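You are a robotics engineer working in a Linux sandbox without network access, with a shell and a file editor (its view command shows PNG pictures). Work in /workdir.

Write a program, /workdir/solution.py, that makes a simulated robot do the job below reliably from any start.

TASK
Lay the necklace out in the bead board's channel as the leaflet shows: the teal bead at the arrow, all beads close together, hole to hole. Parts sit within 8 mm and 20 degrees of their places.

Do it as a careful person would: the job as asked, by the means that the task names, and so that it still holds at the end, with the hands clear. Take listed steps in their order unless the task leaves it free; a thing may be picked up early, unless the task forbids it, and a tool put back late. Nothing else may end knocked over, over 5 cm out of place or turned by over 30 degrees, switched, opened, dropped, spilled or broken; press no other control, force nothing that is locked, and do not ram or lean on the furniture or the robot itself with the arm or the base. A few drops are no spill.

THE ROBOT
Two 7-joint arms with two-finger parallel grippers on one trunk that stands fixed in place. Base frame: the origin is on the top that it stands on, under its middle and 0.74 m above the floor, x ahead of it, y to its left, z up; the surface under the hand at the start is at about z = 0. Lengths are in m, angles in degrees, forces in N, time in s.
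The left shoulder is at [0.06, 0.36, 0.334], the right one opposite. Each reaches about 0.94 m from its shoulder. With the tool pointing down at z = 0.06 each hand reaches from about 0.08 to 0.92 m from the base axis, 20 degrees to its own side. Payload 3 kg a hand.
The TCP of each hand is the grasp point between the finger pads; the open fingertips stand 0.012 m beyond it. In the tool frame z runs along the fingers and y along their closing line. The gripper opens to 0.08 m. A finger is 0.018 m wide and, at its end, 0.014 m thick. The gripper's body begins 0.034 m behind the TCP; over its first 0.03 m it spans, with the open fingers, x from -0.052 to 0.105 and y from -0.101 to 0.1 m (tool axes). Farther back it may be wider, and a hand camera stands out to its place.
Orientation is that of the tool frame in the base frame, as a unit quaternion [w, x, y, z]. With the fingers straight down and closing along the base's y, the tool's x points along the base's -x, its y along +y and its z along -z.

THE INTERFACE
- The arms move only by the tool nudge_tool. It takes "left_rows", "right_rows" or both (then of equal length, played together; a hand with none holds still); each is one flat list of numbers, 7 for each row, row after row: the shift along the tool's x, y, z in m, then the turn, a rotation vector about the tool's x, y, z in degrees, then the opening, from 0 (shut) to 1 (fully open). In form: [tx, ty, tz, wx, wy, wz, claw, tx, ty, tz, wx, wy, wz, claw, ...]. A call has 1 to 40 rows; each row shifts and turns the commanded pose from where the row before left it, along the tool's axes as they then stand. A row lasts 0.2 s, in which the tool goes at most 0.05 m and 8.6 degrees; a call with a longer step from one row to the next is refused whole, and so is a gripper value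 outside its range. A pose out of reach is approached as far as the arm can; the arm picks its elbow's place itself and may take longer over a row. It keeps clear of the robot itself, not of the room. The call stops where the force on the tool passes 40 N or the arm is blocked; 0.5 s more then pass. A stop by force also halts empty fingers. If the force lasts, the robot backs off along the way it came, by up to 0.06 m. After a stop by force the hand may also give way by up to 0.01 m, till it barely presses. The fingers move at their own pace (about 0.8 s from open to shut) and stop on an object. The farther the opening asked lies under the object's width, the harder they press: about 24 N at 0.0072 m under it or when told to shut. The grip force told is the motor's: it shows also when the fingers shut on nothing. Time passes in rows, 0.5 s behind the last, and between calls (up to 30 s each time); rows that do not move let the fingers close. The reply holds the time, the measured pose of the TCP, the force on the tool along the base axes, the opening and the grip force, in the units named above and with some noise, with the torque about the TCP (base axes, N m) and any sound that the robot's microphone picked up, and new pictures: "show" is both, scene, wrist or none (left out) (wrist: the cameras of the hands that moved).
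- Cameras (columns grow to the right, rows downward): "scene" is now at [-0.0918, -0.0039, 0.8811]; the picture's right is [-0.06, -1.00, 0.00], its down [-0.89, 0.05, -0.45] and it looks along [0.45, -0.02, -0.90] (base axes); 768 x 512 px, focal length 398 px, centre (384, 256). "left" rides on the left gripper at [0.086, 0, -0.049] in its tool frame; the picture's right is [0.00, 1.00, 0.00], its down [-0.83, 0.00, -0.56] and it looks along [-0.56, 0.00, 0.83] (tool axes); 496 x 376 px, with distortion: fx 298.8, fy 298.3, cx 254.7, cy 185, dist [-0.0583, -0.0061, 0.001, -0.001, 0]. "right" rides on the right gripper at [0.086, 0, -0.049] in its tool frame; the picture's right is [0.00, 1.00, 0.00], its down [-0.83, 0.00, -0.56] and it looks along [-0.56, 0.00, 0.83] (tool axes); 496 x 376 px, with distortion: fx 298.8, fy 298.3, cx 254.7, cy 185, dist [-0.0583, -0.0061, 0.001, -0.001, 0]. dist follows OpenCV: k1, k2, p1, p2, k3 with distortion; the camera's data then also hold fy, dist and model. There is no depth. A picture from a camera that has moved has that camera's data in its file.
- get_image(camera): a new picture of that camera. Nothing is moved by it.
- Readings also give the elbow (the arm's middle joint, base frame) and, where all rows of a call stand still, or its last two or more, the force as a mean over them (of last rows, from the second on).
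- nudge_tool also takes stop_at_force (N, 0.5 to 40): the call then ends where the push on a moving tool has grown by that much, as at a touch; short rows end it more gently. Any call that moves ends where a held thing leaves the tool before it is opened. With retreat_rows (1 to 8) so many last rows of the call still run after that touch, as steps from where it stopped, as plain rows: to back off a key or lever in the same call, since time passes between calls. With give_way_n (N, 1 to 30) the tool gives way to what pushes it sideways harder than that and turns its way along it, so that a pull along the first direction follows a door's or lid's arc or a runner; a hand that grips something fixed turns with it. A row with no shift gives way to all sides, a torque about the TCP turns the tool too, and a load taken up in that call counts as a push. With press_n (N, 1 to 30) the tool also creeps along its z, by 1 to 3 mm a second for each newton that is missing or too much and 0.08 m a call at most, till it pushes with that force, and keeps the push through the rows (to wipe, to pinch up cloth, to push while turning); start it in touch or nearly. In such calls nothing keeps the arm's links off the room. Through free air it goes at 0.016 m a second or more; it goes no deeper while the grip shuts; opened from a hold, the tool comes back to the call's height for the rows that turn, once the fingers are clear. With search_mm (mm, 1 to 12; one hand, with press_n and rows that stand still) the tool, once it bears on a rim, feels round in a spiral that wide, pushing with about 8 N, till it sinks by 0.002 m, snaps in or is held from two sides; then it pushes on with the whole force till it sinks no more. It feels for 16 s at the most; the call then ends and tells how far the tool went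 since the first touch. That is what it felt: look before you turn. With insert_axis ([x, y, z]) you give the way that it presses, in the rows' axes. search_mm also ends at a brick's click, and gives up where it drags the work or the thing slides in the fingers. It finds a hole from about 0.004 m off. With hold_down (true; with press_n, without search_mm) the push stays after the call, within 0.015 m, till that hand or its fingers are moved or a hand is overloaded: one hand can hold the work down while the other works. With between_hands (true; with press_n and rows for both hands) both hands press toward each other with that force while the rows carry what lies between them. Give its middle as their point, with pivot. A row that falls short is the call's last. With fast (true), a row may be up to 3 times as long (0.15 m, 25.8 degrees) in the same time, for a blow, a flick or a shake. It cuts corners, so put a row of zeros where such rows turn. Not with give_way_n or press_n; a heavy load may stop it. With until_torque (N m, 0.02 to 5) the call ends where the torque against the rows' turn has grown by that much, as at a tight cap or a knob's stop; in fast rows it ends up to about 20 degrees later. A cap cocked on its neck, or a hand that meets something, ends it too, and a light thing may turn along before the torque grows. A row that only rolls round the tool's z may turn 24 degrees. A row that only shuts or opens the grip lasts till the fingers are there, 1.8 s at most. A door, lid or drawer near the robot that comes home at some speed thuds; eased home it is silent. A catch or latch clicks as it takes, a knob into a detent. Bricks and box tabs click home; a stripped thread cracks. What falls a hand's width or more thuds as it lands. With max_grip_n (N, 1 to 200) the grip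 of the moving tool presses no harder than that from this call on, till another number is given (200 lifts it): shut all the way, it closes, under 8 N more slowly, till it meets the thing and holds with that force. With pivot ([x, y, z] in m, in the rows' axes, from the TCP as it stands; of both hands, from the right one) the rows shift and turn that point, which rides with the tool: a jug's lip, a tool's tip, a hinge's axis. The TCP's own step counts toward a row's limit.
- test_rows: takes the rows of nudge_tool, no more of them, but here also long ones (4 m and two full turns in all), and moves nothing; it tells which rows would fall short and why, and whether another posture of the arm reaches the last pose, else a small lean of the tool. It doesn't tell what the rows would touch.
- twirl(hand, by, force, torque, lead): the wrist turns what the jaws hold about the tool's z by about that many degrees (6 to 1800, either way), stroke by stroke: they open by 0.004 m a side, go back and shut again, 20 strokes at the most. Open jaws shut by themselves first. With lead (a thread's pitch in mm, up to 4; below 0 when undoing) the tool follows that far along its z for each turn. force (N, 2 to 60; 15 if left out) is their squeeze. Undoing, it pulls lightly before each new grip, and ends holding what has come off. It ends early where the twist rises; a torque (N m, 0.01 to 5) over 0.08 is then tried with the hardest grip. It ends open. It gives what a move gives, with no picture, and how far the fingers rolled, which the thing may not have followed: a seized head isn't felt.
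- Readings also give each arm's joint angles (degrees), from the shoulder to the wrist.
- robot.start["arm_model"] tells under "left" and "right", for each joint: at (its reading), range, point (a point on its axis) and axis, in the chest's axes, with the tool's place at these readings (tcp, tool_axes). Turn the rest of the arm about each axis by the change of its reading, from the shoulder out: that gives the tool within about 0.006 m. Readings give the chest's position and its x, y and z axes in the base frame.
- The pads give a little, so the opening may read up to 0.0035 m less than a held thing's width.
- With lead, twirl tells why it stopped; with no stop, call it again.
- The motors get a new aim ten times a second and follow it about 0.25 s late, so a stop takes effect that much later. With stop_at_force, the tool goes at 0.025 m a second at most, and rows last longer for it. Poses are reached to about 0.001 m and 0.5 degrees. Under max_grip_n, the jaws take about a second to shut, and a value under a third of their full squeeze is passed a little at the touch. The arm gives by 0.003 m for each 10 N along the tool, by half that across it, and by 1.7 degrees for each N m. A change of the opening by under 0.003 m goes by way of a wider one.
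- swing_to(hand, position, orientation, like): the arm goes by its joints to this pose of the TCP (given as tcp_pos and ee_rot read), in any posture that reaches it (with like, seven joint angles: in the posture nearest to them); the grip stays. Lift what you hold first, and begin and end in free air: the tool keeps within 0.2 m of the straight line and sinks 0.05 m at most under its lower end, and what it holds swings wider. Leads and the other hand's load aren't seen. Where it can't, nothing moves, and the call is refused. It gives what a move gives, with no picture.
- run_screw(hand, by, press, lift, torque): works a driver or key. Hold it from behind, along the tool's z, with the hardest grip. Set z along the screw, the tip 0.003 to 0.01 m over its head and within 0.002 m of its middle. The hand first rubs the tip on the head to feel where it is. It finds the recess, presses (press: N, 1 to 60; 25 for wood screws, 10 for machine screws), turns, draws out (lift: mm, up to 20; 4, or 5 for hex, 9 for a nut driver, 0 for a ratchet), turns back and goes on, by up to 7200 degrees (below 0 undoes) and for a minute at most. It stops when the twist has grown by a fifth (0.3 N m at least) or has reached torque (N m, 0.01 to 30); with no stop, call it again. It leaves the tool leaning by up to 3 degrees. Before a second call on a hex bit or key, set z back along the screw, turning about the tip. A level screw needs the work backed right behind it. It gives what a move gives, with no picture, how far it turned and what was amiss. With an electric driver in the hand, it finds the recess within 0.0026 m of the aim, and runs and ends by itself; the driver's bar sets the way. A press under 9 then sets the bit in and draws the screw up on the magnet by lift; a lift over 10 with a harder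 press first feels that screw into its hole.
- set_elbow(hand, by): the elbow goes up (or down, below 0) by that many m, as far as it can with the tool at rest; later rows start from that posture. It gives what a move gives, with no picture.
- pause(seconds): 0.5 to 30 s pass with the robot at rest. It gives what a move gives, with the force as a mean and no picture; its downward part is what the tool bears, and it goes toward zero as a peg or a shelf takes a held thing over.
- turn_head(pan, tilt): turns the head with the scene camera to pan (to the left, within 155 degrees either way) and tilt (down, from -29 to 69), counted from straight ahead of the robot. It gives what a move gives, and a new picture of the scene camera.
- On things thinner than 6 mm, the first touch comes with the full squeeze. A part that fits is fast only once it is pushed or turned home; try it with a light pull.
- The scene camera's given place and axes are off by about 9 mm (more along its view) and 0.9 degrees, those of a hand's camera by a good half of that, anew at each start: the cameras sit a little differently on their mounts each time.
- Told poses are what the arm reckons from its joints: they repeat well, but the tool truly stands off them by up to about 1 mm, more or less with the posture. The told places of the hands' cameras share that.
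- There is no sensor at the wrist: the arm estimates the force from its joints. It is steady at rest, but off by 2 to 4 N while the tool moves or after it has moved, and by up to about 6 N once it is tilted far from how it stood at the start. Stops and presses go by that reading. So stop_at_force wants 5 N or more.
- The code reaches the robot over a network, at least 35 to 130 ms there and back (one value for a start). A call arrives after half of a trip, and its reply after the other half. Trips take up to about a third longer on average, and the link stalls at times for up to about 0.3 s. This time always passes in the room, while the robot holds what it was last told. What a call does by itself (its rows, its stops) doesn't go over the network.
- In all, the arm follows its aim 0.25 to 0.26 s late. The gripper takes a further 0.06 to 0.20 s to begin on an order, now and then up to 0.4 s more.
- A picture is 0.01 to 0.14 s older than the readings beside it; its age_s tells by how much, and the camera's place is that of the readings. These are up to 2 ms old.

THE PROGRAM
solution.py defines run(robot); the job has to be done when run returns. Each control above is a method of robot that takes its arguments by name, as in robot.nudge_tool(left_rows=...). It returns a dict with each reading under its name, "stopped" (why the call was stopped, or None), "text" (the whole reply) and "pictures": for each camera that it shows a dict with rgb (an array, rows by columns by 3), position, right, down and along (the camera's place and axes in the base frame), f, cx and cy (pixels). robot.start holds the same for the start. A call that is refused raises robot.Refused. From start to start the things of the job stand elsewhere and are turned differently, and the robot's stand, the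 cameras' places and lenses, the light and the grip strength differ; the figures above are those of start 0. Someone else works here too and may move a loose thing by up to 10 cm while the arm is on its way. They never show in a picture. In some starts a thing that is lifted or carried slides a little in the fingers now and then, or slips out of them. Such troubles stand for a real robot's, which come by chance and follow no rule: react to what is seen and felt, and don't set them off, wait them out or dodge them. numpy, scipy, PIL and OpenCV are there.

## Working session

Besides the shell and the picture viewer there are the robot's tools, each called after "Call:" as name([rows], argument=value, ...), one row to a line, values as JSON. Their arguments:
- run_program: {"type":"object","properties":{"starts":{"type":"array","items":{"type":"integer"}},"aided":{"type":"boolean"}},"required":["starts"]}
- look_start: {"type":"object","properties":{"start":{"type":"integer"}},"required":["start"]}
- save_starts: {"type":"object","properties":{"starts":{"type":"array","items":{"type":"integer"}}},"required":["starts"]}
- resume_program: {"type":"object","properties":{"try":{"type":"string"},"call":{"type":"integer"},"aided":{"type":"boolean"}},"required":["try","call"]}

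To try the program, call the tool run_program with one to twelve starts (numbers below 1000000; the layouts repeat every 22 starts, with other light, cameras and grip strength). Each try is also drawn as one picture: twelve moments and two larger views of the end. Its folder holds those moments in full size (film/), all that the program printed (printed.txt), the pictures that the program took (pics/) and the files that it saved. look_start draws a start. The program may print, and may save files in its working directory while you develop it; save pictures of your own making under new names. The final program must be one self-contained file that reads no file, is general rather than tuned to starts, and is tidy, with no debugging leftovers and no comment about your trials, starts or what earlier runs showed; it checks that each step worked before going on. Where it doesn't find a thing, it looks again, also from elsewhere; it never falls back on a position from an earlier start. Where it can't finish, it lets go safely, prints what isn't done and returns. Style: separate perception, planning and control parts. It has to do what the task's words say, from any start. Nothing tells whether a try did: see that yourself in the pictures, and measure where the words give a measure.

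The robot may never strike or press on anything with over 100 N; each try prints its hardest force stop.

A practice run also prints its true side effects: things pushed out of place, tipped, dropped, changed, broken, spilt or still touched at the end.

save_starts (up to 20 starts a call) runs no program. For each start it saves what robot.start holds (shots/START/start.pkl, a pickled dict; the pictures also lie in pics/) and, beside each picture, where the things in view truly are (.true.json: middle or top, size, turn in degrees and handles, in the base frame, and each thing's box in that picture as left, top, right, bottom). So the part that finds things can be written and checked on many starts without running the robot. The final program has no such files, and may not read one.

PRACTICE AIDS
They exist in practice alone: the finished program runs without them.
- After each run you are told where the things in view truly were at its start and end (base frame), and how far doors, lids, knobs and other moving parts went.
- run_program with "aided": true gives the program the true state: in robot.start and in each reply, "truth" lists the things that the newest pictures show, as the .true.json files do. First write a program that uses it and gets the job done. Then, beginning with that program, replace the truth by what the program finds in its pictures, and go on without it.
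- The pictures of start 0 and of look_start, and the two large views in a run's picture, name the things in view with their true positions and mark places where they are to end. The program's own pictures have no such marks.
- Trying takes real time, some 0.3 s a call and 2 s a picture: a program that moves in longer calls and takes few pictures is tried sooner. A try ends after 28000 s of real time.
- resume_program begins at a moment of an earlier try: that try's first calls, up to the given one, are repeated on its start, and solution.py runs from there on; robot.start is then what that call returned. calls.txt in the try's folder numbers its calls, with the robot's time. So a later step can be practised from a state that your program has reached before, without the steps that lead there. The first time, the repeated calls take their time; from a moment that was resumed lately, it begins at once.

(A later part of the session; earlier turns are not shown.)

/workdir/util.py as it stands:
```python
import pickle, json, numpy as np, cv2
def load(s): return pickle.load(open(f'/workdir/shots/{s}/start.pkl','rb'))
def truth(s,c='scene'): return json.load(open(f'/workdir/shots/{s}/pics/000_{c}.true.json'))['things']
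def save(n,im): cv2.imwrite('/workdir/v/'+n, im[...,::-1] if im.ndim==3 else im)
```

View /workdir/v/m0.png

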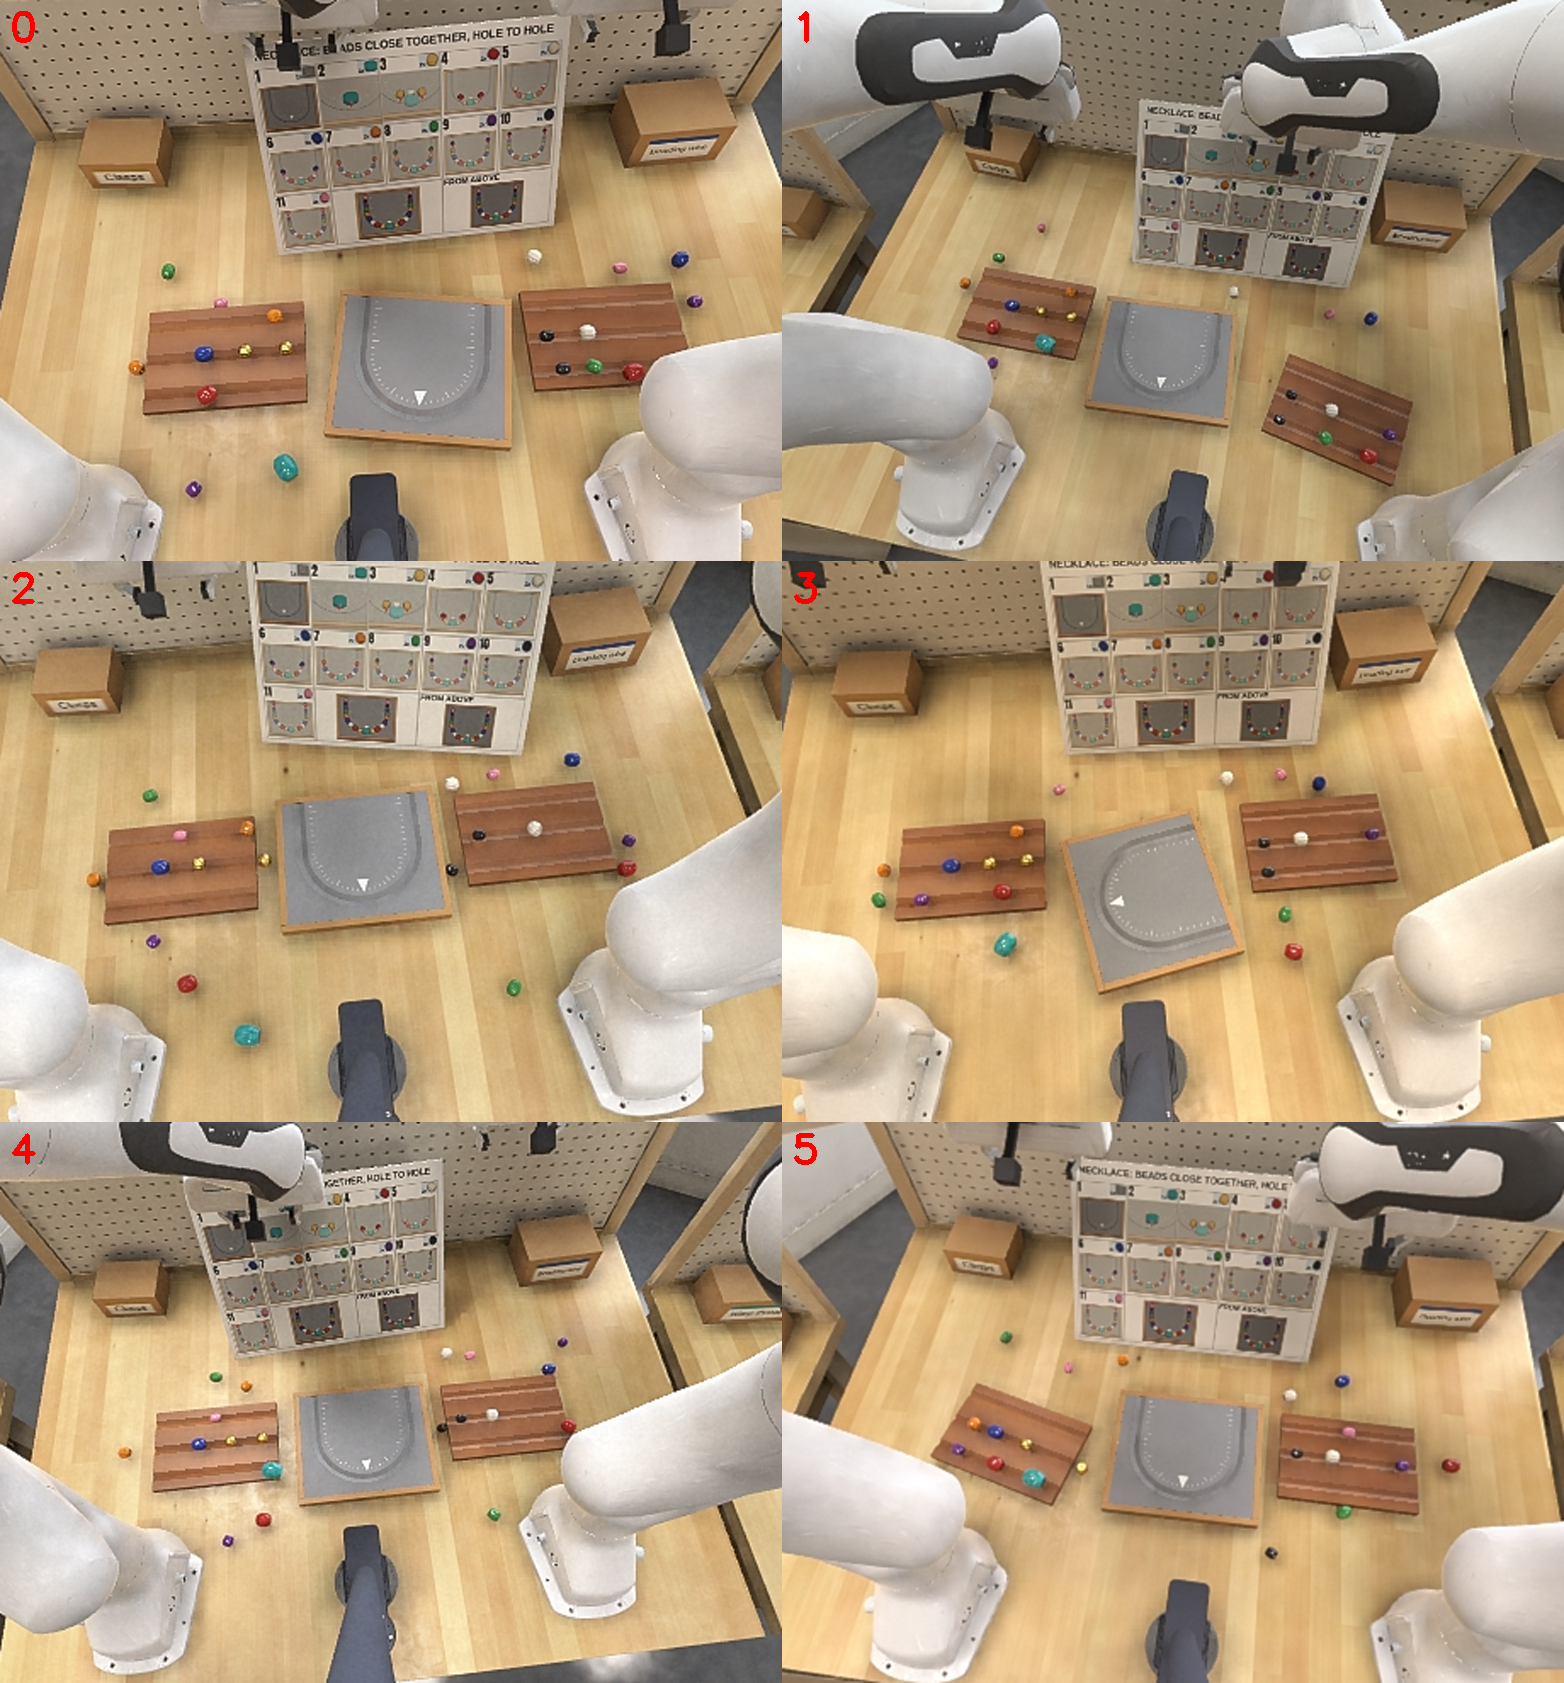

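View /workdir/v/m1.png

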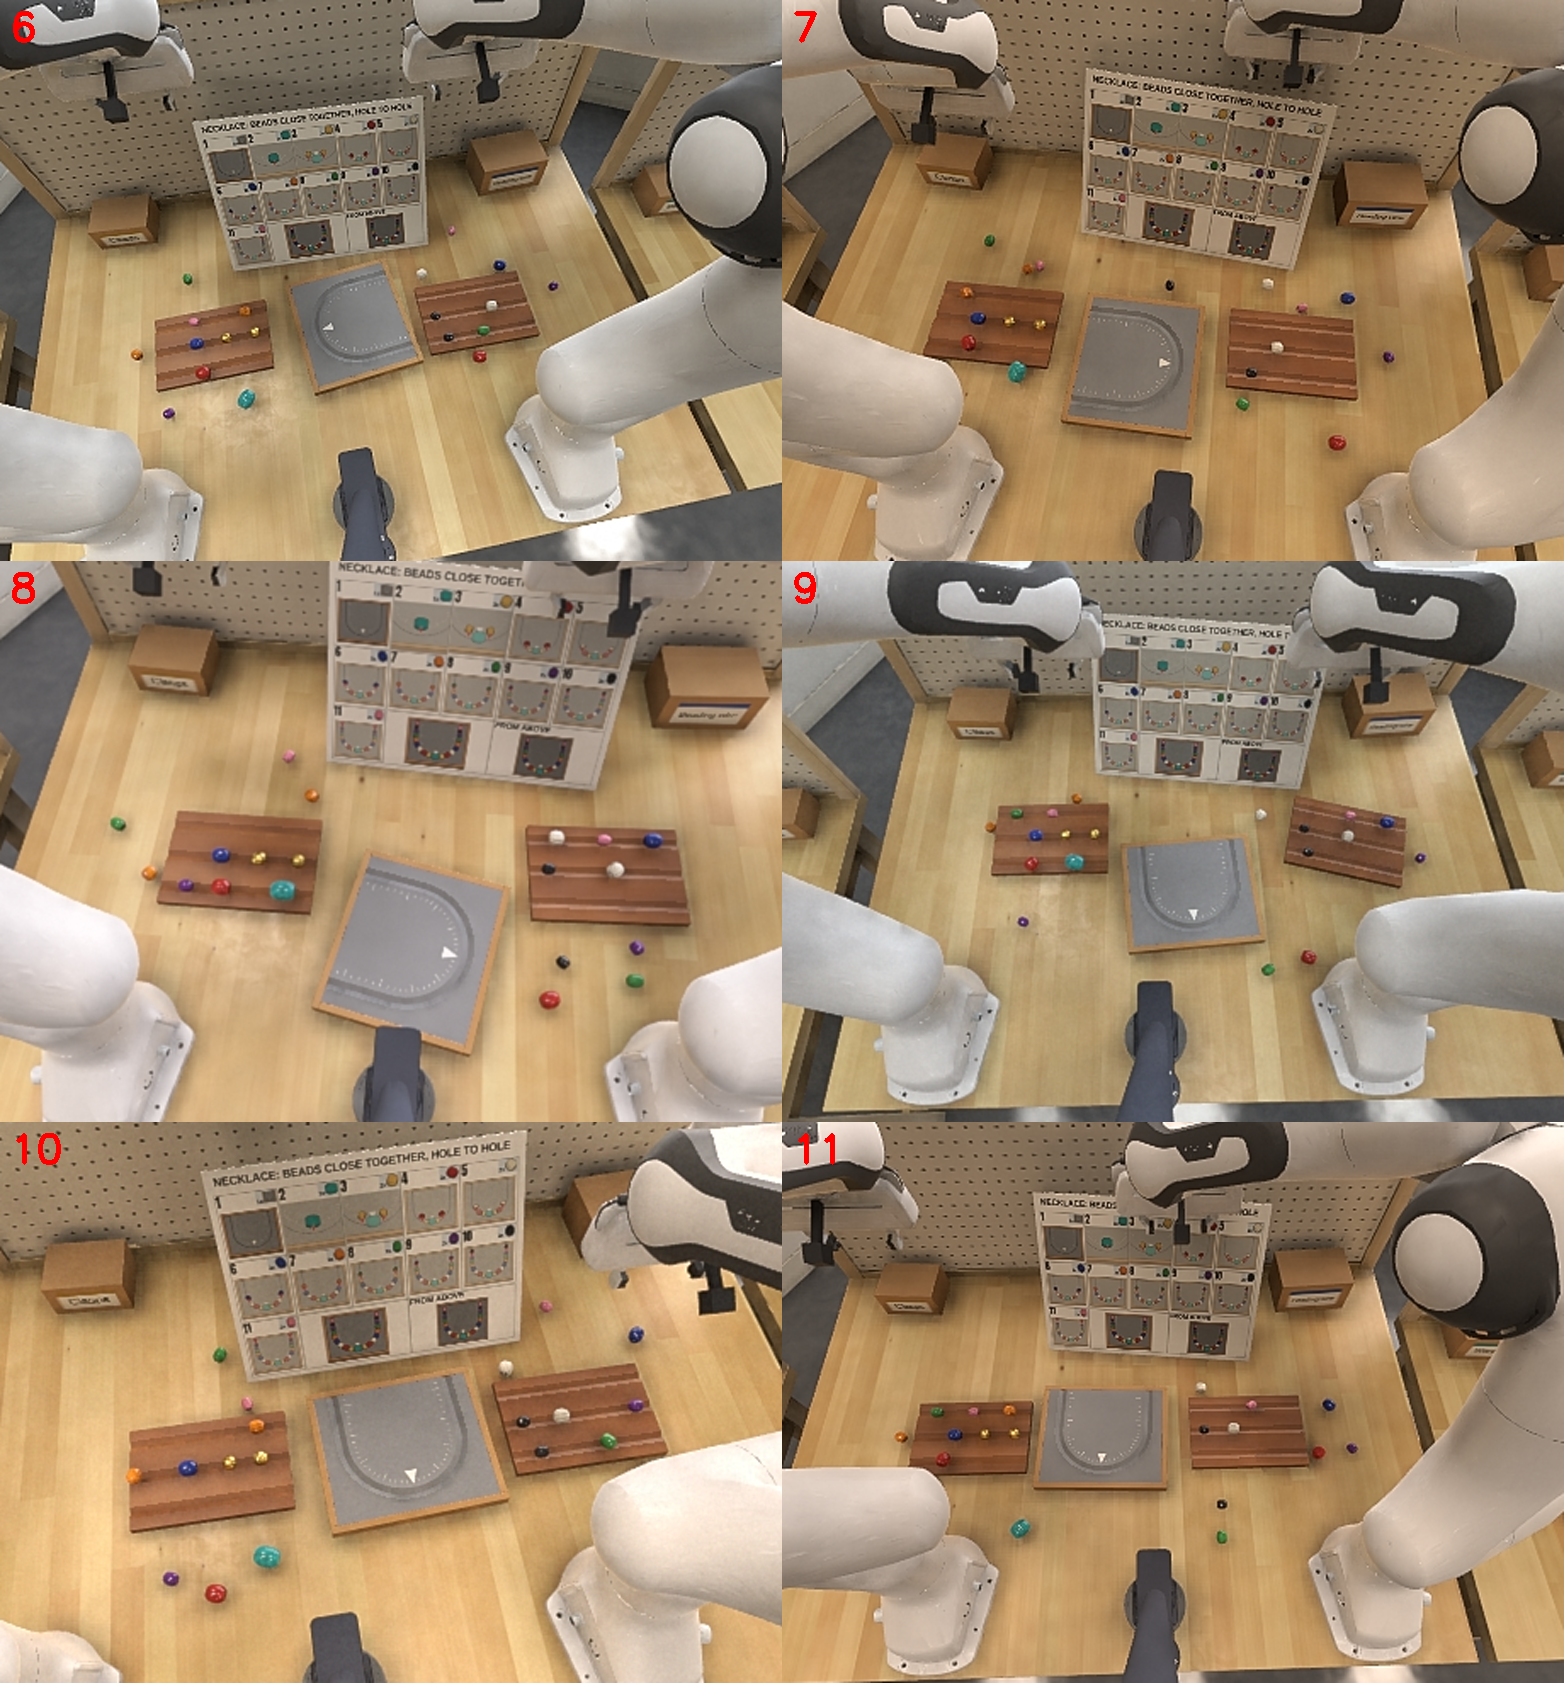

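View /workdir/v/m2.png

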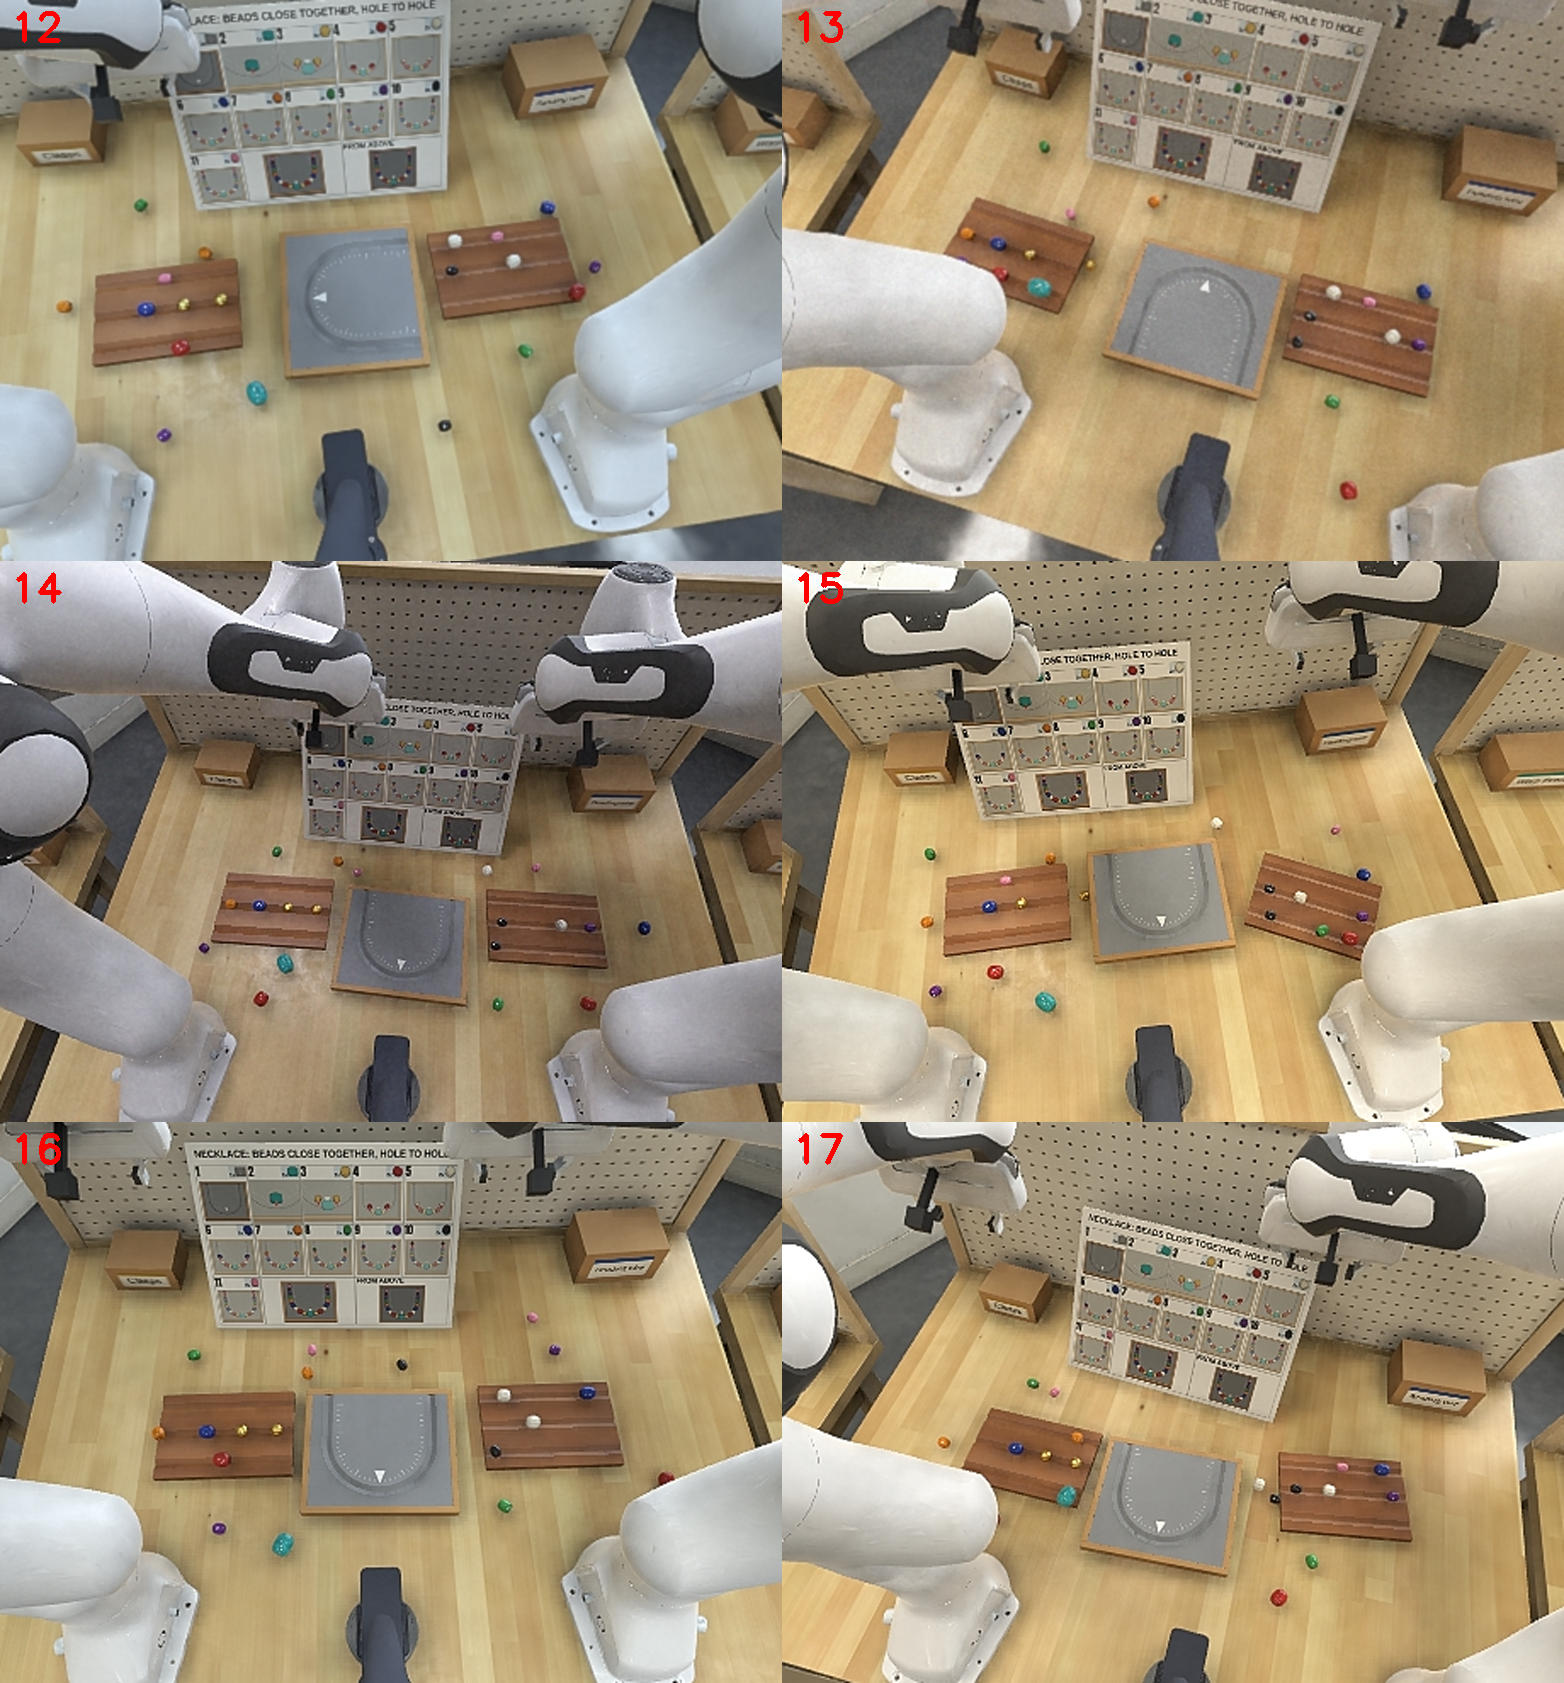

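View /workdir/v/m3.png

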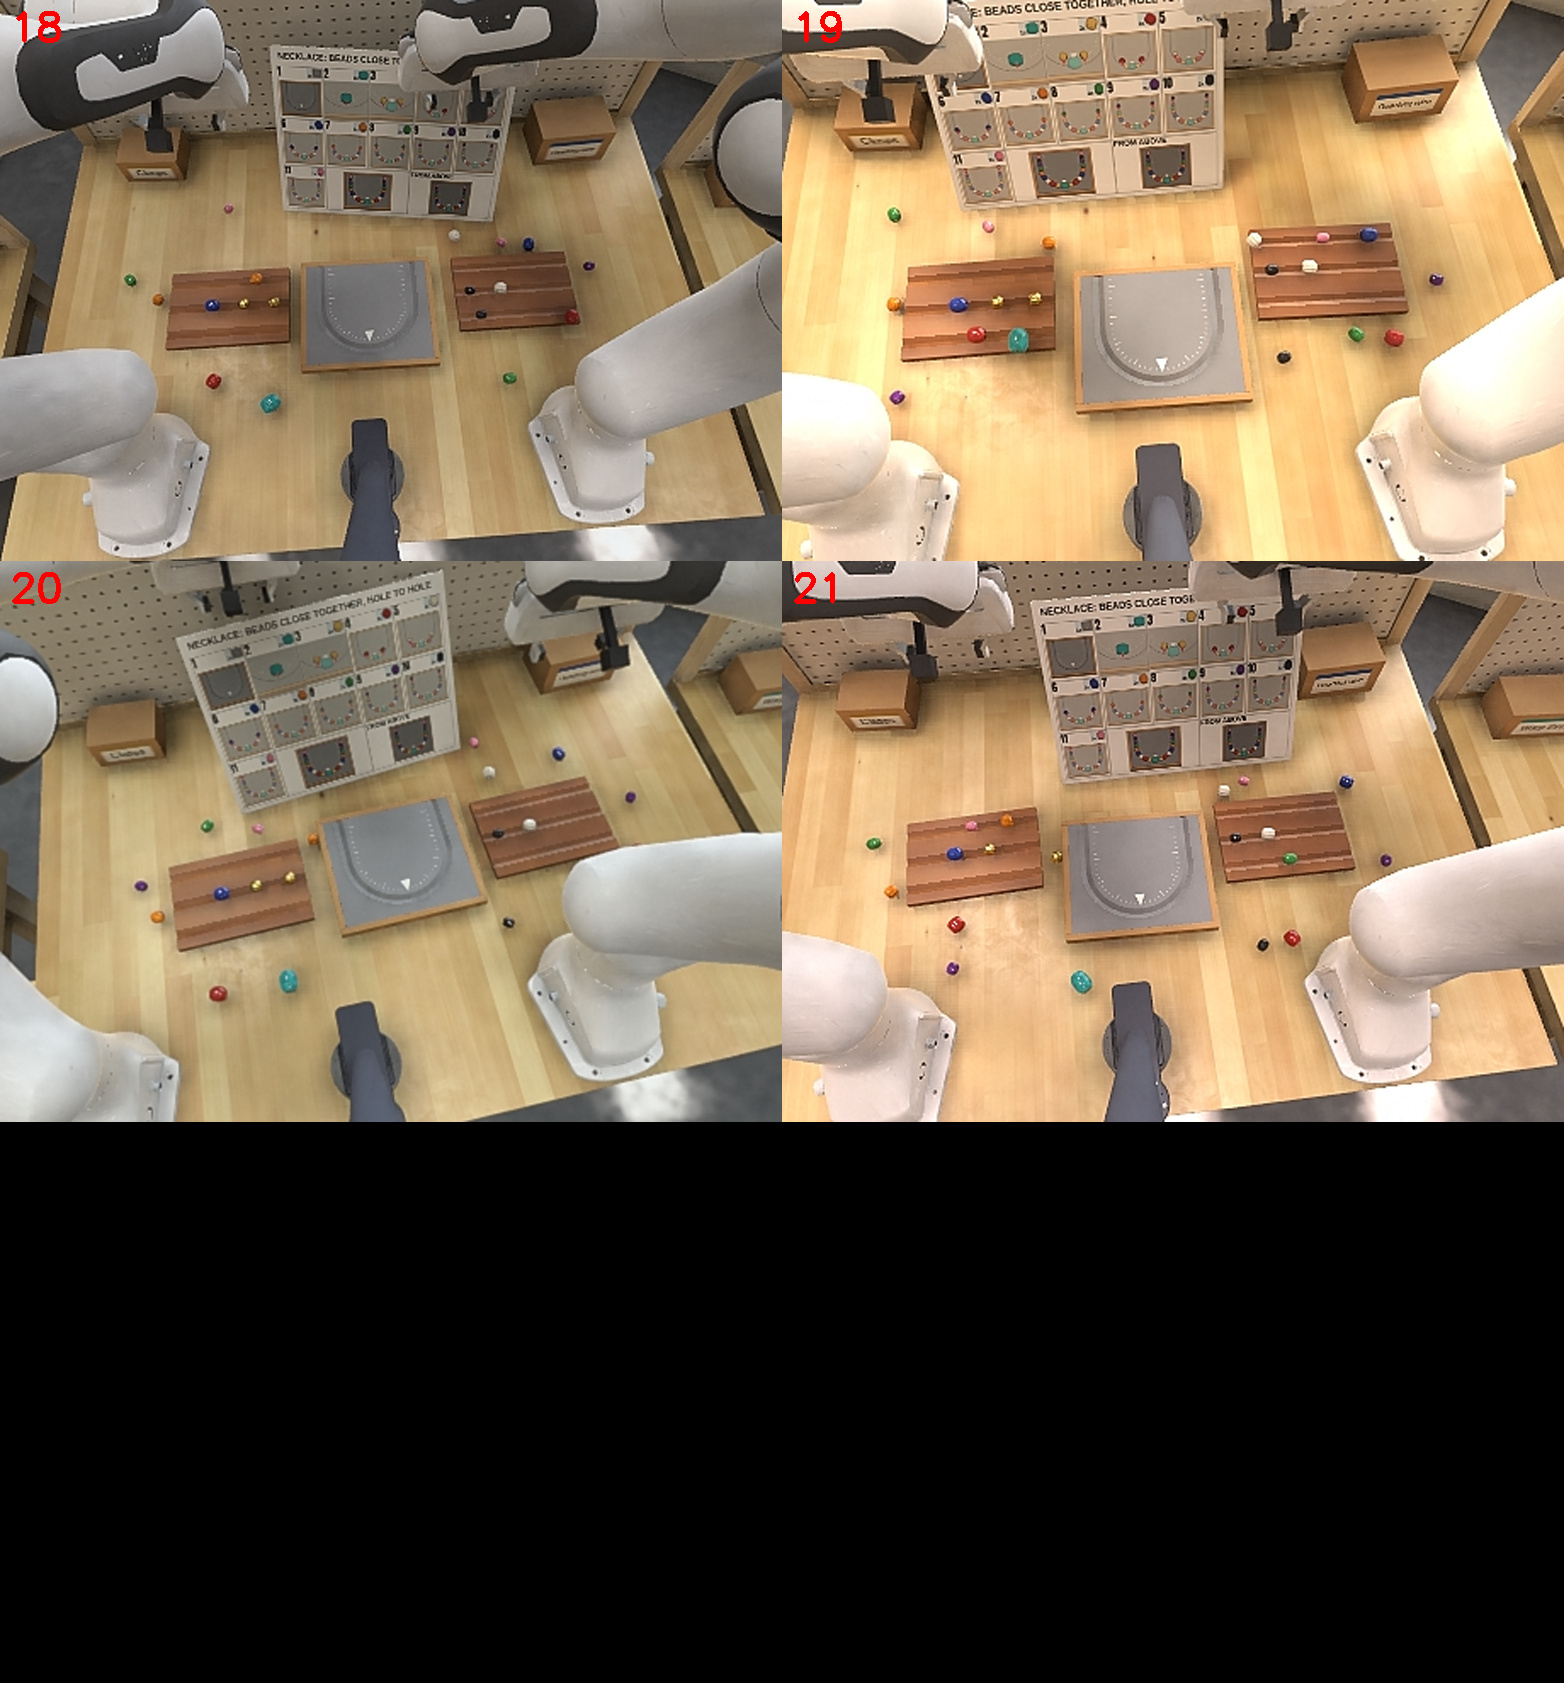

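```bash
cd /workdir; mkdir -p dev; cat > dev/base.py <<'E'
import json, time, pickle
import numpy as np, cv2
from scipy.spatial.transform import Rotation as Rot

def quat_to_mat(q): return Rot.from_quat([q[1],q[2],q[3],q[0]]).as_matrix()
def down(yaw, pitch=0.0):
    c,s=np.cos(np.radians(yaw)),np.sin(np.radians(yaw))
    R=np.array([[c,s,0],[s,-c,0],[0,0,-1.]])
    return R@Rot.from_euler('y',pitch,degrees=True).as_matrix()
class Bot:
    def __init__(s,robot):
        s.r=robot; s.last=robot.start; s.claw={'left':1.,'right':1.}; s.log=[]
    def pose(s,h): return np.array(s.last[h+'_tcp_pos'],float), quat_to_mat(s.last[h+'_ee_rot'])
    def rows(s,h,p1,R1,claw,step=0.04,ang=8):
        p0,R0=s.pose(h)
        rv=Rot.from_matrix(R0.T@R1).as_rotvec()
        n=int(max(1,np.ceil(np.linalg.norm(p1-p0)/step),np.ceil(np.degrees(np.linalg.norm(rv))/ang)))
        out=[];R=R0
        for i in range(n):
            out+=list(R.T@(p1-p0)/n)+list(np.degrees(rv)/n)+[claw]
            R=R@Rot.from_rotvec(rv/n).as_matrix()
        return [float(x) for x in out]
    def go(s,h,p,R,claw=None,step=0.04,**kw):
        if claw is not None: s.claw[h]=claw
        rows=s.rows(h,np.array(p,float),R,s.claw[h],step)
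        s.last=s.r.nudge_tool(**{h+'_rows':rows},**kw)
        q,Q=s.pose(h)
        print(h,'t',s.last['time'],'err',np.round((q-p)*1000,1),np.round(np.degrees(Rot.from_matrix(R.T@Q).as_rotvec()),1),s.last['stopped'],s.last[h+'_joint angles'],s.last[h+'_opening'],s.last[h+'_force'])
        return s.last
    def pic(s,h,tag=''):
        r=s.r.get_image(camera=h)
        s.log.append(dict(tag=tag,hand=h,pic=r['pictures'][h],truth=r.get('truth'),state={k:v for k,v in s.last.items() if k not in('pictures','truth')}))
        return r
    def dump(s,n='log.pkl'): pickle.dump(s.log,open(n,'wb'))
E
cat > dev/t1.py <<'E'
def run(robot):
    b=Bot(robot)
    print(robot.start['truth'])
    b.go('left',[0.36,0.25,0.30],down(180))
    b.go('right',[0.36,-0.3,0.30],down(180))
    r=b.pic('scene'); print(r.keys()); print(r['text'])
    b.go('left',[0.30,0.0,0.25],down(180))
    b.go('left',[0.22,-0.074,0.2],down(180,-34))
    r=b.pic('left'); print(r.keys()); print(r['text']); print(r.get('truth'))
    b.go('left',[0.22,-0.074,0.12],down(180,-34)); b.pic('left')
    b.go('left',[0.2,-0.074,0.06],down(180)); b.pic('left')
    b.go('left',[0.25,-0.074,0.06],down(270)); b.pic('left')
    b.go('left',[0.27,0.167,0.15],down(180)); b.pic('left')
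    b.go('left',[0.27,0.167,0.07],down(180)); b.pic('left')
    b.go('left',[0.27,0.167,0.07],down(271)); b.pic('left')
    b.go('left',[0.272,0.167,0.021],down(271),claw=0.5); b.pic('left')
    r=b.go('left',[0.272,0.167,0.021],down(271),claw=0.0); b.pic('left'); print(r['text'])
    b.go('left',[0.272,0.167,0.08],down(271)); b.pic('left')
    b.go('right',[0.25,-0.3,0.12],down(180)); b.pic('right')
    b.go('right',[0.25,-0.29,0.07],down(180)); b.pic('right')
    b.go('right',[0.25,-0.29,0.07],down(90)); b.pic('right')
    b.go('right',[0.37,-0.44,0.07],down(130)); b.pic('right')
    b.dump()
E
cat dev/base.py dev/t1.py > solution.py
```

```text
(no output)
```

Call:
run_program(starts=[0], aided=true)

```text
start 0: the program ran to its end; ended at 30 s after 32 calls; force stops 2, the hardest at 40 N; side effects: none; picture: runs/004_start0/film.png
truly, at the start (base frame, m): bead board middle [0.238, -0.074, 0.01], turned -98.0 degrees; large teal barrel bead middle [0.109, 0.111, 0.014], turned -147.0 degrees; gold melon bead middle [0.272, 0.167, 0.019], turned -89.0 degrees; gold melon bead middle [0.273, 0.111, 0.019], turned -89.0 degrees; red barrel bead middle [0.21, 0.215, 0.025], turned -63.0 degrees; red barrel bead middle [0.207, -0.356, 0.025], turned -70.0 degrees; white melon bead middle [0.401, -0.255, 0.011], turned -130.0 degrees; white melon bead middle [0.27, -0.307, 0.02], turned -90.0 degrees; blue barrel bead middle [0.383, -0.469, 0.011], turned -50.0 degrees; blue barrel bead middle [0.271, 0.223, 0.021], turned -89.0 degrees; orange faceted bead middle [0.323, 0.127, 0.019], turned -89.0 degrees; orange faceted bead middle [0.261, 0.318, 0.01], turned -122.0 degrees; green barrel bead middle [0.411, 0.287, 0.01], turned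 173.0 degrees; green barrel bead middle [0.22, -0.307, 0.02], turned 56.0 degrees; purple faceted bead middle [0.314, -0.474, 0.009], turned 93.0 degrees; purple faceted bead middle [0.089, 0.229, 0.009], turned -42.0 degrees
truly, at the end (base frame, m): bead board middle [0.238, -0.074, 0.01], turned -98.0 degrees; large teal barrel bead middle [0.109, 0.111, 0.014], turned -147.0 degrees; gold melon bead middle [0.275, 0.168, 0.019], turned -89.0 degrees; gold melon bead middle [0.277, 0.113, 0.019], turned -89.0 degrees; red barrel bead middle [0.209, 0.214, 0.025], turned -63.0 degrees; red barrel bead middle [0.207, -0.356, 0.025], turned -70.0 degrees; white melon bead middle [0.401, -0.255, 0.011], turned -130.0 degrees; white melon bead middle [0.27, -0.307, 0.02], turned -90.0 degrees; blue barrel bead middle [0.383, -0.469, 0.011], turned -50.0 degrees; blue barrel bead middle [0.274, 0.225, 0.021], turned -89.0 degrees; orange faceted bead middle [0.326, 0.128, 0.019], turned -89.0 degrees; green barrel bead middle [0.411, 0.287, 0.01], turned 173.0 degrees; green barrel bead middle [0.22, -0.307, 0.02], turned 56.0 degrees; purple faceted bead middle [0.314, -0.474, 0.009], turned 93.0 degrees; purple faceted bead middle [0.089, 0.229, 0.009], turned -42.0 degrees; black barrel bead middle [0.27, -0.251, 0.018], turned -90.0 degrees
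3.8, 52.9, 173.9, 46.7, 37.5, 11.6] 0.08 [-0.3, -1.0, -0.6]
left t 18.1 err [-0.3 -0.5  0. ] [-0.3 -0.1 -0.3] None [-38.5, -4.0, 91.1, 173.8, 30.7, 7.3, 22.6] 0.08 [0.4, -1.0, -0.1]
left t 21.2 err [-0.2 -0.3 -0.3] [-0.1  0.2  0. ] None [-39.2, -16.9, 101.2, 169.2, 67.6, 18.2, 87.0] 0.08 [-0.6, 0.7, -0.1]
left t 22.4 err [-0.3 -0.1  3.9] [ 0.  -0.2  0.2] stopped in row 2 (left hand): the force on the tool passed its limit at 40 N (the readings are from after the stop); the commanded pose is now the measured one [-62.2, -28.2, 127.8, 162.2, 90.5, 21.9, 69.4] 0.0398 [-1.0, -0.7, 1.7]
left t 23.8 err [-0.1 -0.2  3.9] [ 0.  -0.2  0.2] stopped in row 1 (left hand): the force on the tool passed its limit at 40 N (the readings are from after the stop); the commanded pose is now the measured one [-62.1, -28.3, 127.8, 162.1, 90.5, 21.9, 69.4] 0.0325 [0.8, -1.3, 0.4]
time: 23.8
left_tcp_pos: [0.2719, 0.1668, 0.0249]
left_ee_rot: [-0.001, 0.712, -0.702, -0.001]
left_force: [0.8, -1.3, 0.4]
left_moment: [0.08, 0.05, 0.09]
left_opening: 0.0325
left_finger_force: 0.1
left_joint angles: [-62.1, -28.3, 127.8, 162.1, 90.5, 21.9, 69.4]
left_elbow: [0.027, 0.158, 0.588]
right_tcp_pos: [0.3597, -0.3004, 0.2994]
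right_ee_rot: [0.001, -0.002, 1.0, 0.0]
right_force: [-0.2, -0.2, -1.2]
right_moment: [0.08, 0.09, 0.01]
right_opening: 0.08
right_finger_force: 0.1
right_joint angles: [4.7, -44.0, 6.6, 162.5, 5.1, 61.3, 6.7]
right_elbow: [-0.1008, -0.3641, 0.6179]
left joints allow a turn about the tool's z of: [270.0, -50.0]
chest position: [-0.0001, -0.0001, 0.334]
chest axes: [[1.0, 0.0, 0.0], [0.0, 1.0, 0.0001], [0.0, -0.0001, 1.0]]
head pan, tilt: [-3.2, 63.5]
stops so far: 2, the hardest at 40 N
stopped in row 1 (left hand): the force on the tool passed its limit at 40 N (the readings are from after the stop); the commanded pose is now the measured one
left t 24.9 err [ 0.3 -0.1  1.1] [-0.1 -0.1  0.1] None [-28.9, -18.1, 89.8, 170.2, 62.0, 20.6, 91.4] 0.0 [0.5, 0.5, -0.6]
right t 27.2 err [50.6  0.1 84. ] [ 0.1 -0.  -0.2] None [-39.8, -88.2, 67.7, 173.7, 67.5, 90.6, -34.1] 0.08 [0.5, 1.6, -0.7]
right t 28.0 err [ 50.6 -10.  133.8] [ 0.   0.1 -0.2] None [-39.8, -88.1, 67.7, 173.6, 67.5, 90.6, -34.2] 0.08 [0.9, 1.5, -0.7]
right t 28.8 err [ 50.6 -10.  133.9] [  0.2  -0.  -90.2] None [-39.8, -88.1, 67.7, 173.6, 67.5, 90.6, -34.2] 0.08 [1.0, 1.0, -0.6]
right t 29.6 err [-69.4 140.  133.9] [  0.2   0.1 -50.2] None [-39.8, -88.1, 67.7, 173.6, 67.5, 90.6, -34.2] 0.08 [0.7, 1.0, -0.6]
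```

```bash
cd /workdir; ls runs/004_start0 runs/004_start0/pics | head -80; cut -c1-400 runs/004_start0/printed.txt | head -60 | grep -v -E "^(left_|right_|chest|head)"; cat runs/004_start0/calls.txt | cut -c1-200 | head -8
```

```text
runs/004_start0:
calls.txt
film
film.png
log.pkl
pics
printed.txt
solution.py

runs/004_start0/pics:
000_left.json
000_left.png
000_right.json
000_right.png
000_scene.json
000_scene.png
003_scene.json
003_scene.png
006_left.json
006_left.png
009_left.json
009_left.png
011_left.json
011_left.png
013_left.json
013_left.png
016_left.json
016_left.png
018_left.json
018_left.png
020_left.json
020_left.png
023_left.json
023_left.png
025_left.json
025_left.png
027_left.json
027_left.png
029_right.json
029_right.png
032_right.json
032_right.png
034_right.json
034_right.png
036_right.json
036_right.png
[{'name': 'bead board', 'centre': [0.238, -0.074, 0.01], 'size': [0.244, 0.215, 0.021], 'yaw': -98.0, 'tilt': 0, 'foot_top_z': [0.0, 0.021]}, {'name': 'large teal barrel bead', 'centre': [0.109, 0.111, 0.014], 'size': [0.032, 0.028, 0.028], 'yaw': -147.0, 'tilt': 0, 'foot_top_z': [0.0, 0.028]}, {'name': 'gold melon bead', 'centre': [0.272, 0.167, 0.019], 'size': [0.017, 0.02, 0.02], 'yaw': -89.0, 
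left t 2.0 err [ 0.2 -0.9  0.2] [ 0.2 -0.2 -0. ] None [21.7, -40.5, -1.5, 160.6, -1.0, 59.7, 21.1] 0.08 [0.4, -1.4, 0.3]
right t 3.5 err [-0.5 -0.4 -0.6] [-0.  -0.2 -0.2] None [4.7, -44.1, 6.6, 162.6, 5.1, 61.2, 6.8] 0.08 [0.6, 1.3, -0.9]
dict_keys(['stopped', 'text', 'taken', 'truth', 'pictures'])
taken
left t 5.5 err [-0.2  0.3 -0.3] [-0.2  0.1  0.2] None [33.4, -14.2, 23.0, 146.3, 7.4, 47.2, 50.6] 0.08 [0.3, -0.7, 0.4]
left t 7.0 err [0.  0.  0.7] [-0.1 -0.1 -0.2] None [22.7, -4.4, 54.5, 145.8, -50.1, 40.1, 117.7] 0.08 [0.8, 0.9, -1.1]
dict_keys(['stopped', 'text', 'taken', 'truth', 'pictures'])
taken
[{'name': 'bead board', 'centre': [0.238, -0.074, 0.01], 'size': [0.244, 0.215, 0.021], 'yaw': -98.0, 'tilt': 0, 'foot_top_z': [0.0, 0.021]}, {'name': 'large teal barrel bead', 'centre': [0.109, 0.111, 0.014], 'size': [0.032, 0.028, 0.028], 'yaw': -147.0, 'tilt': 0, 'foot_top_z': [0.0, 0.028]}, {'name': 'gold melon bead', 'centre': [0.272, 0.167, 0.019], 'size': [0.017, 0.02, 0.02], 'yaw': -89.0, 
left t 8.6 err [ 0.4  0.  -0.7] [ 0.  -0.2  0.1] None [-33.4, -26.0, 111.8, 147.6, -31.0, 19.3, 110.7] 0.08 [0.3, 1.6, 0.2]
left t 10.2 err [-1.1 -0.6 -0.1] [0.2 0.1 0.1] None [-86.0, -19.2, 161.7, 144.3, 19.7, 18.2, 57.8] 0.08 [-0.1, -0.3, 0.9]
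left t 13.2 err [ 0.7 -0.3  0.5] [-0.2 -0.2 -0.1] None [-51.5, -37.6, 124.7, 136.4, 59.4, 35.9, 115.7] 0.08 [-1.0, -1.3, 0.2]
left t 16.4 err [-0.4  1.4 -1. ] [ 0.3 -0.2  0.2] None [4.1, -33.8, 52.9, 173.9, 46.7, 37.5, 11.6] 0.08 [-0.3, -1.0, -0.6]
left t 18.1 err [-0.3 -0.5  0. ] [-0.3 -0.1 -0.3] None [-38.5, -4.0, 91.1, 173.8, 30.7, 7.3, 22.6] 0.08 [0.4, -1.0, -0.1]
left t 21.2 err [-0.2 -0.3 -0.3] [-0.1  0.2  0. ] None [-39.2, -16.9, 101.2, 169.2, 67.6, 18.2, 87.0] 0.08 [-0.6, 0.7, -0.1]
left t 22.4 err [-0.3 -0.1  3.9] [ 0.  -0.2  0.2] stopped in row 2 (left hand): the force on the tool passed its limit at 40 N (the readings are from after the stop); the commanded pose is now the measured one [-62.2, -28.2, 127.8, 162.2, 90.5, 21.9, 69.4] 0.0398 [-1.0, -0.7, 1.7]
left t 23.8 err [-0.1 -0.2  3.9] [ 0.  -0.2  0.2] stopped in row 1 (left hand): the force on the tool passed its limit at 40 N (the readings are from after the stop); the commanded pose is now the measured one [-62.1, -28.3, 127.8, 162.1, 90.5, 21.9, 69.4] 0.0325 [0.8, -1.3, 0.4]
time: 23.8
left joints allow a turn about the tool's z of: [270.0, -50.0]
stops so far: 2, the hardest at 40 N
stopped in row 1 (left hand): the force on the tool passed its limit at 40 N (the readings are from after the stop); the commanded pose is now the measured one
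left t 24.9 err [ 0.3 -0.1  1.1] [-0.1 -0.1  0.1] None [-28.9, -18.1, 89.8, 170.2, 62.0, 20.6, 91.4] 0.0 [0.5, 0.5, -0.6]
right t 27.2 err [50.6  0.1 84. ] [ 0.1 -0.  -0.2] None [-39.8, -88.2, 67.7, 173.7, 67.5, 90.6, -34.1] 0.08 [0.5, 1.6, -0.7]
right t 28.0 err [ 50.6 -10.  133.8] [ 0.   0.1 -0.2] None [-39.8, -88.1, 67.7, 173.6, 67.5, 90.6, -34.2] 0.08 [0.9, 1.5, -0.7]
right t 28.8 err [ 50.6 -10.  133.9] [  0.2  -0.  -90.2] None [-39.8, -88.1, 67.7, 173.6, 67.5, 90.6, -34.2] 0.08 [1.0, 1.0, -0.6]
right t 29.6 err [-69.4 140.  133.9] [  0.2   0.1 -50.2] None [-39.8, -88.1, 67.7, 173.6, 67.5, 90.6, -34.2] 0.08 [0.7, 1.0, -0.6]
1 2.0 s nudge_tool
2 3.5 s nudge_tool
3 3.5 s get_image
4 5.5 s nudge_tool
5 7.0 s nudge_tool
6 7.1 s get_image
7 8.6 s nudge_tool
8 8.7 s get_image
```

View /workdir/runs/004_start0/film.png

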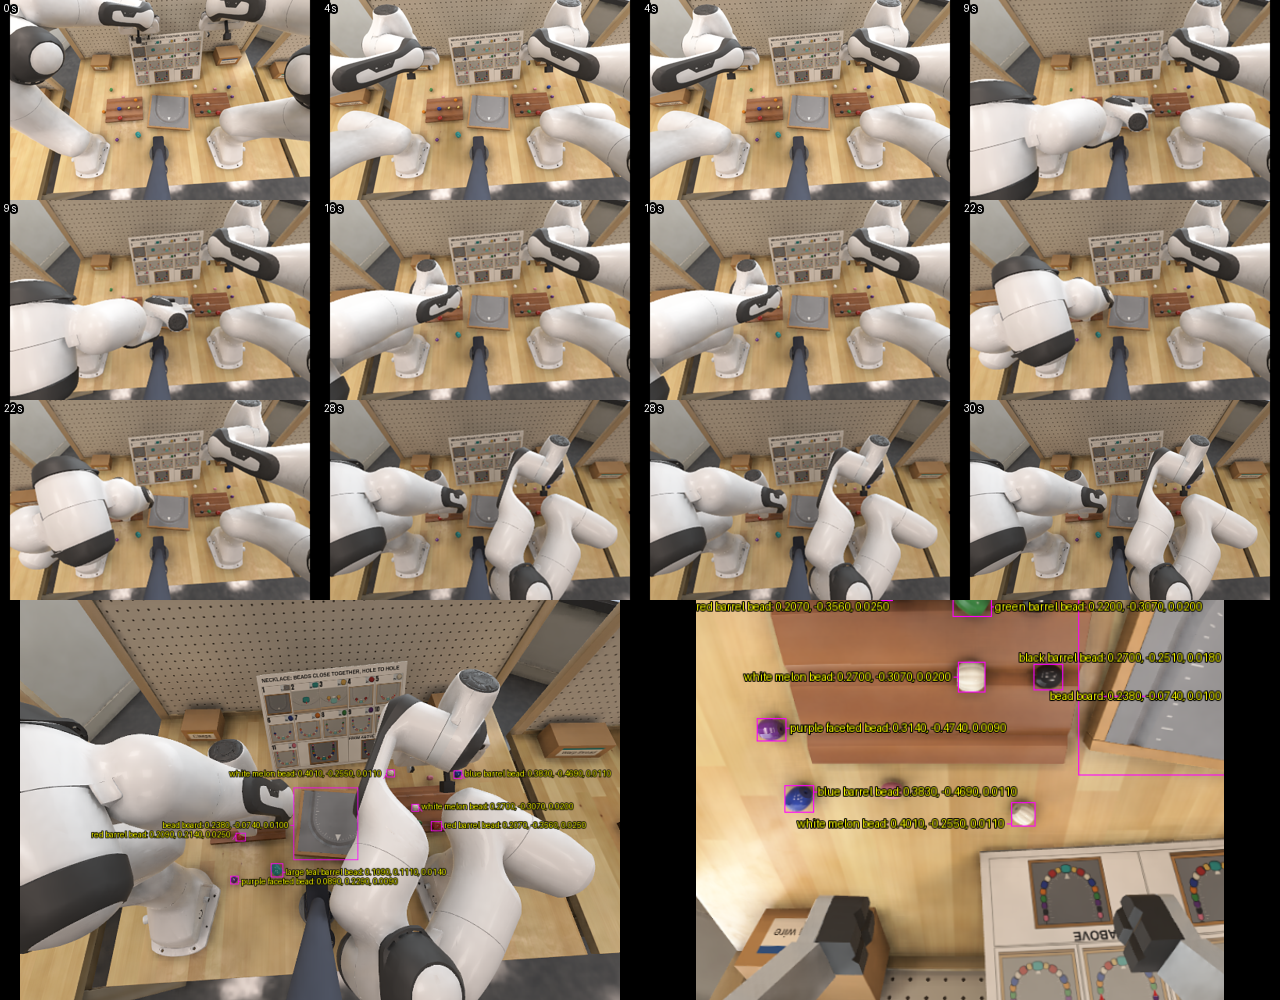

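```bash
cd /workdir; cat >> util.py <<'E'
def grid(ims,n):
    ims=list(ims)
    while len(ims)%n: ims.append(ims[0]*0)
    return np.vstack([np.hstack(ims[i:i+n]) for i in range(0,len(ims),n)])
def up(im,f): return cv2.resize(im,None,fx=f,fy=f,interpolation=cv2.INTER_CUBIC)
E
python3 -c "
from util import *
L=pickle.load(open('runs/004_start0/log.pkl','rb'))
save('a.png',grid([up(l['pic']['rgb'],1.6) for l in L[1:5]],2))
save('b.png',grid([up(l['pic']['rgb'],1.6) for l in L[5:11]],2))
"
```

```text
(no output)
```

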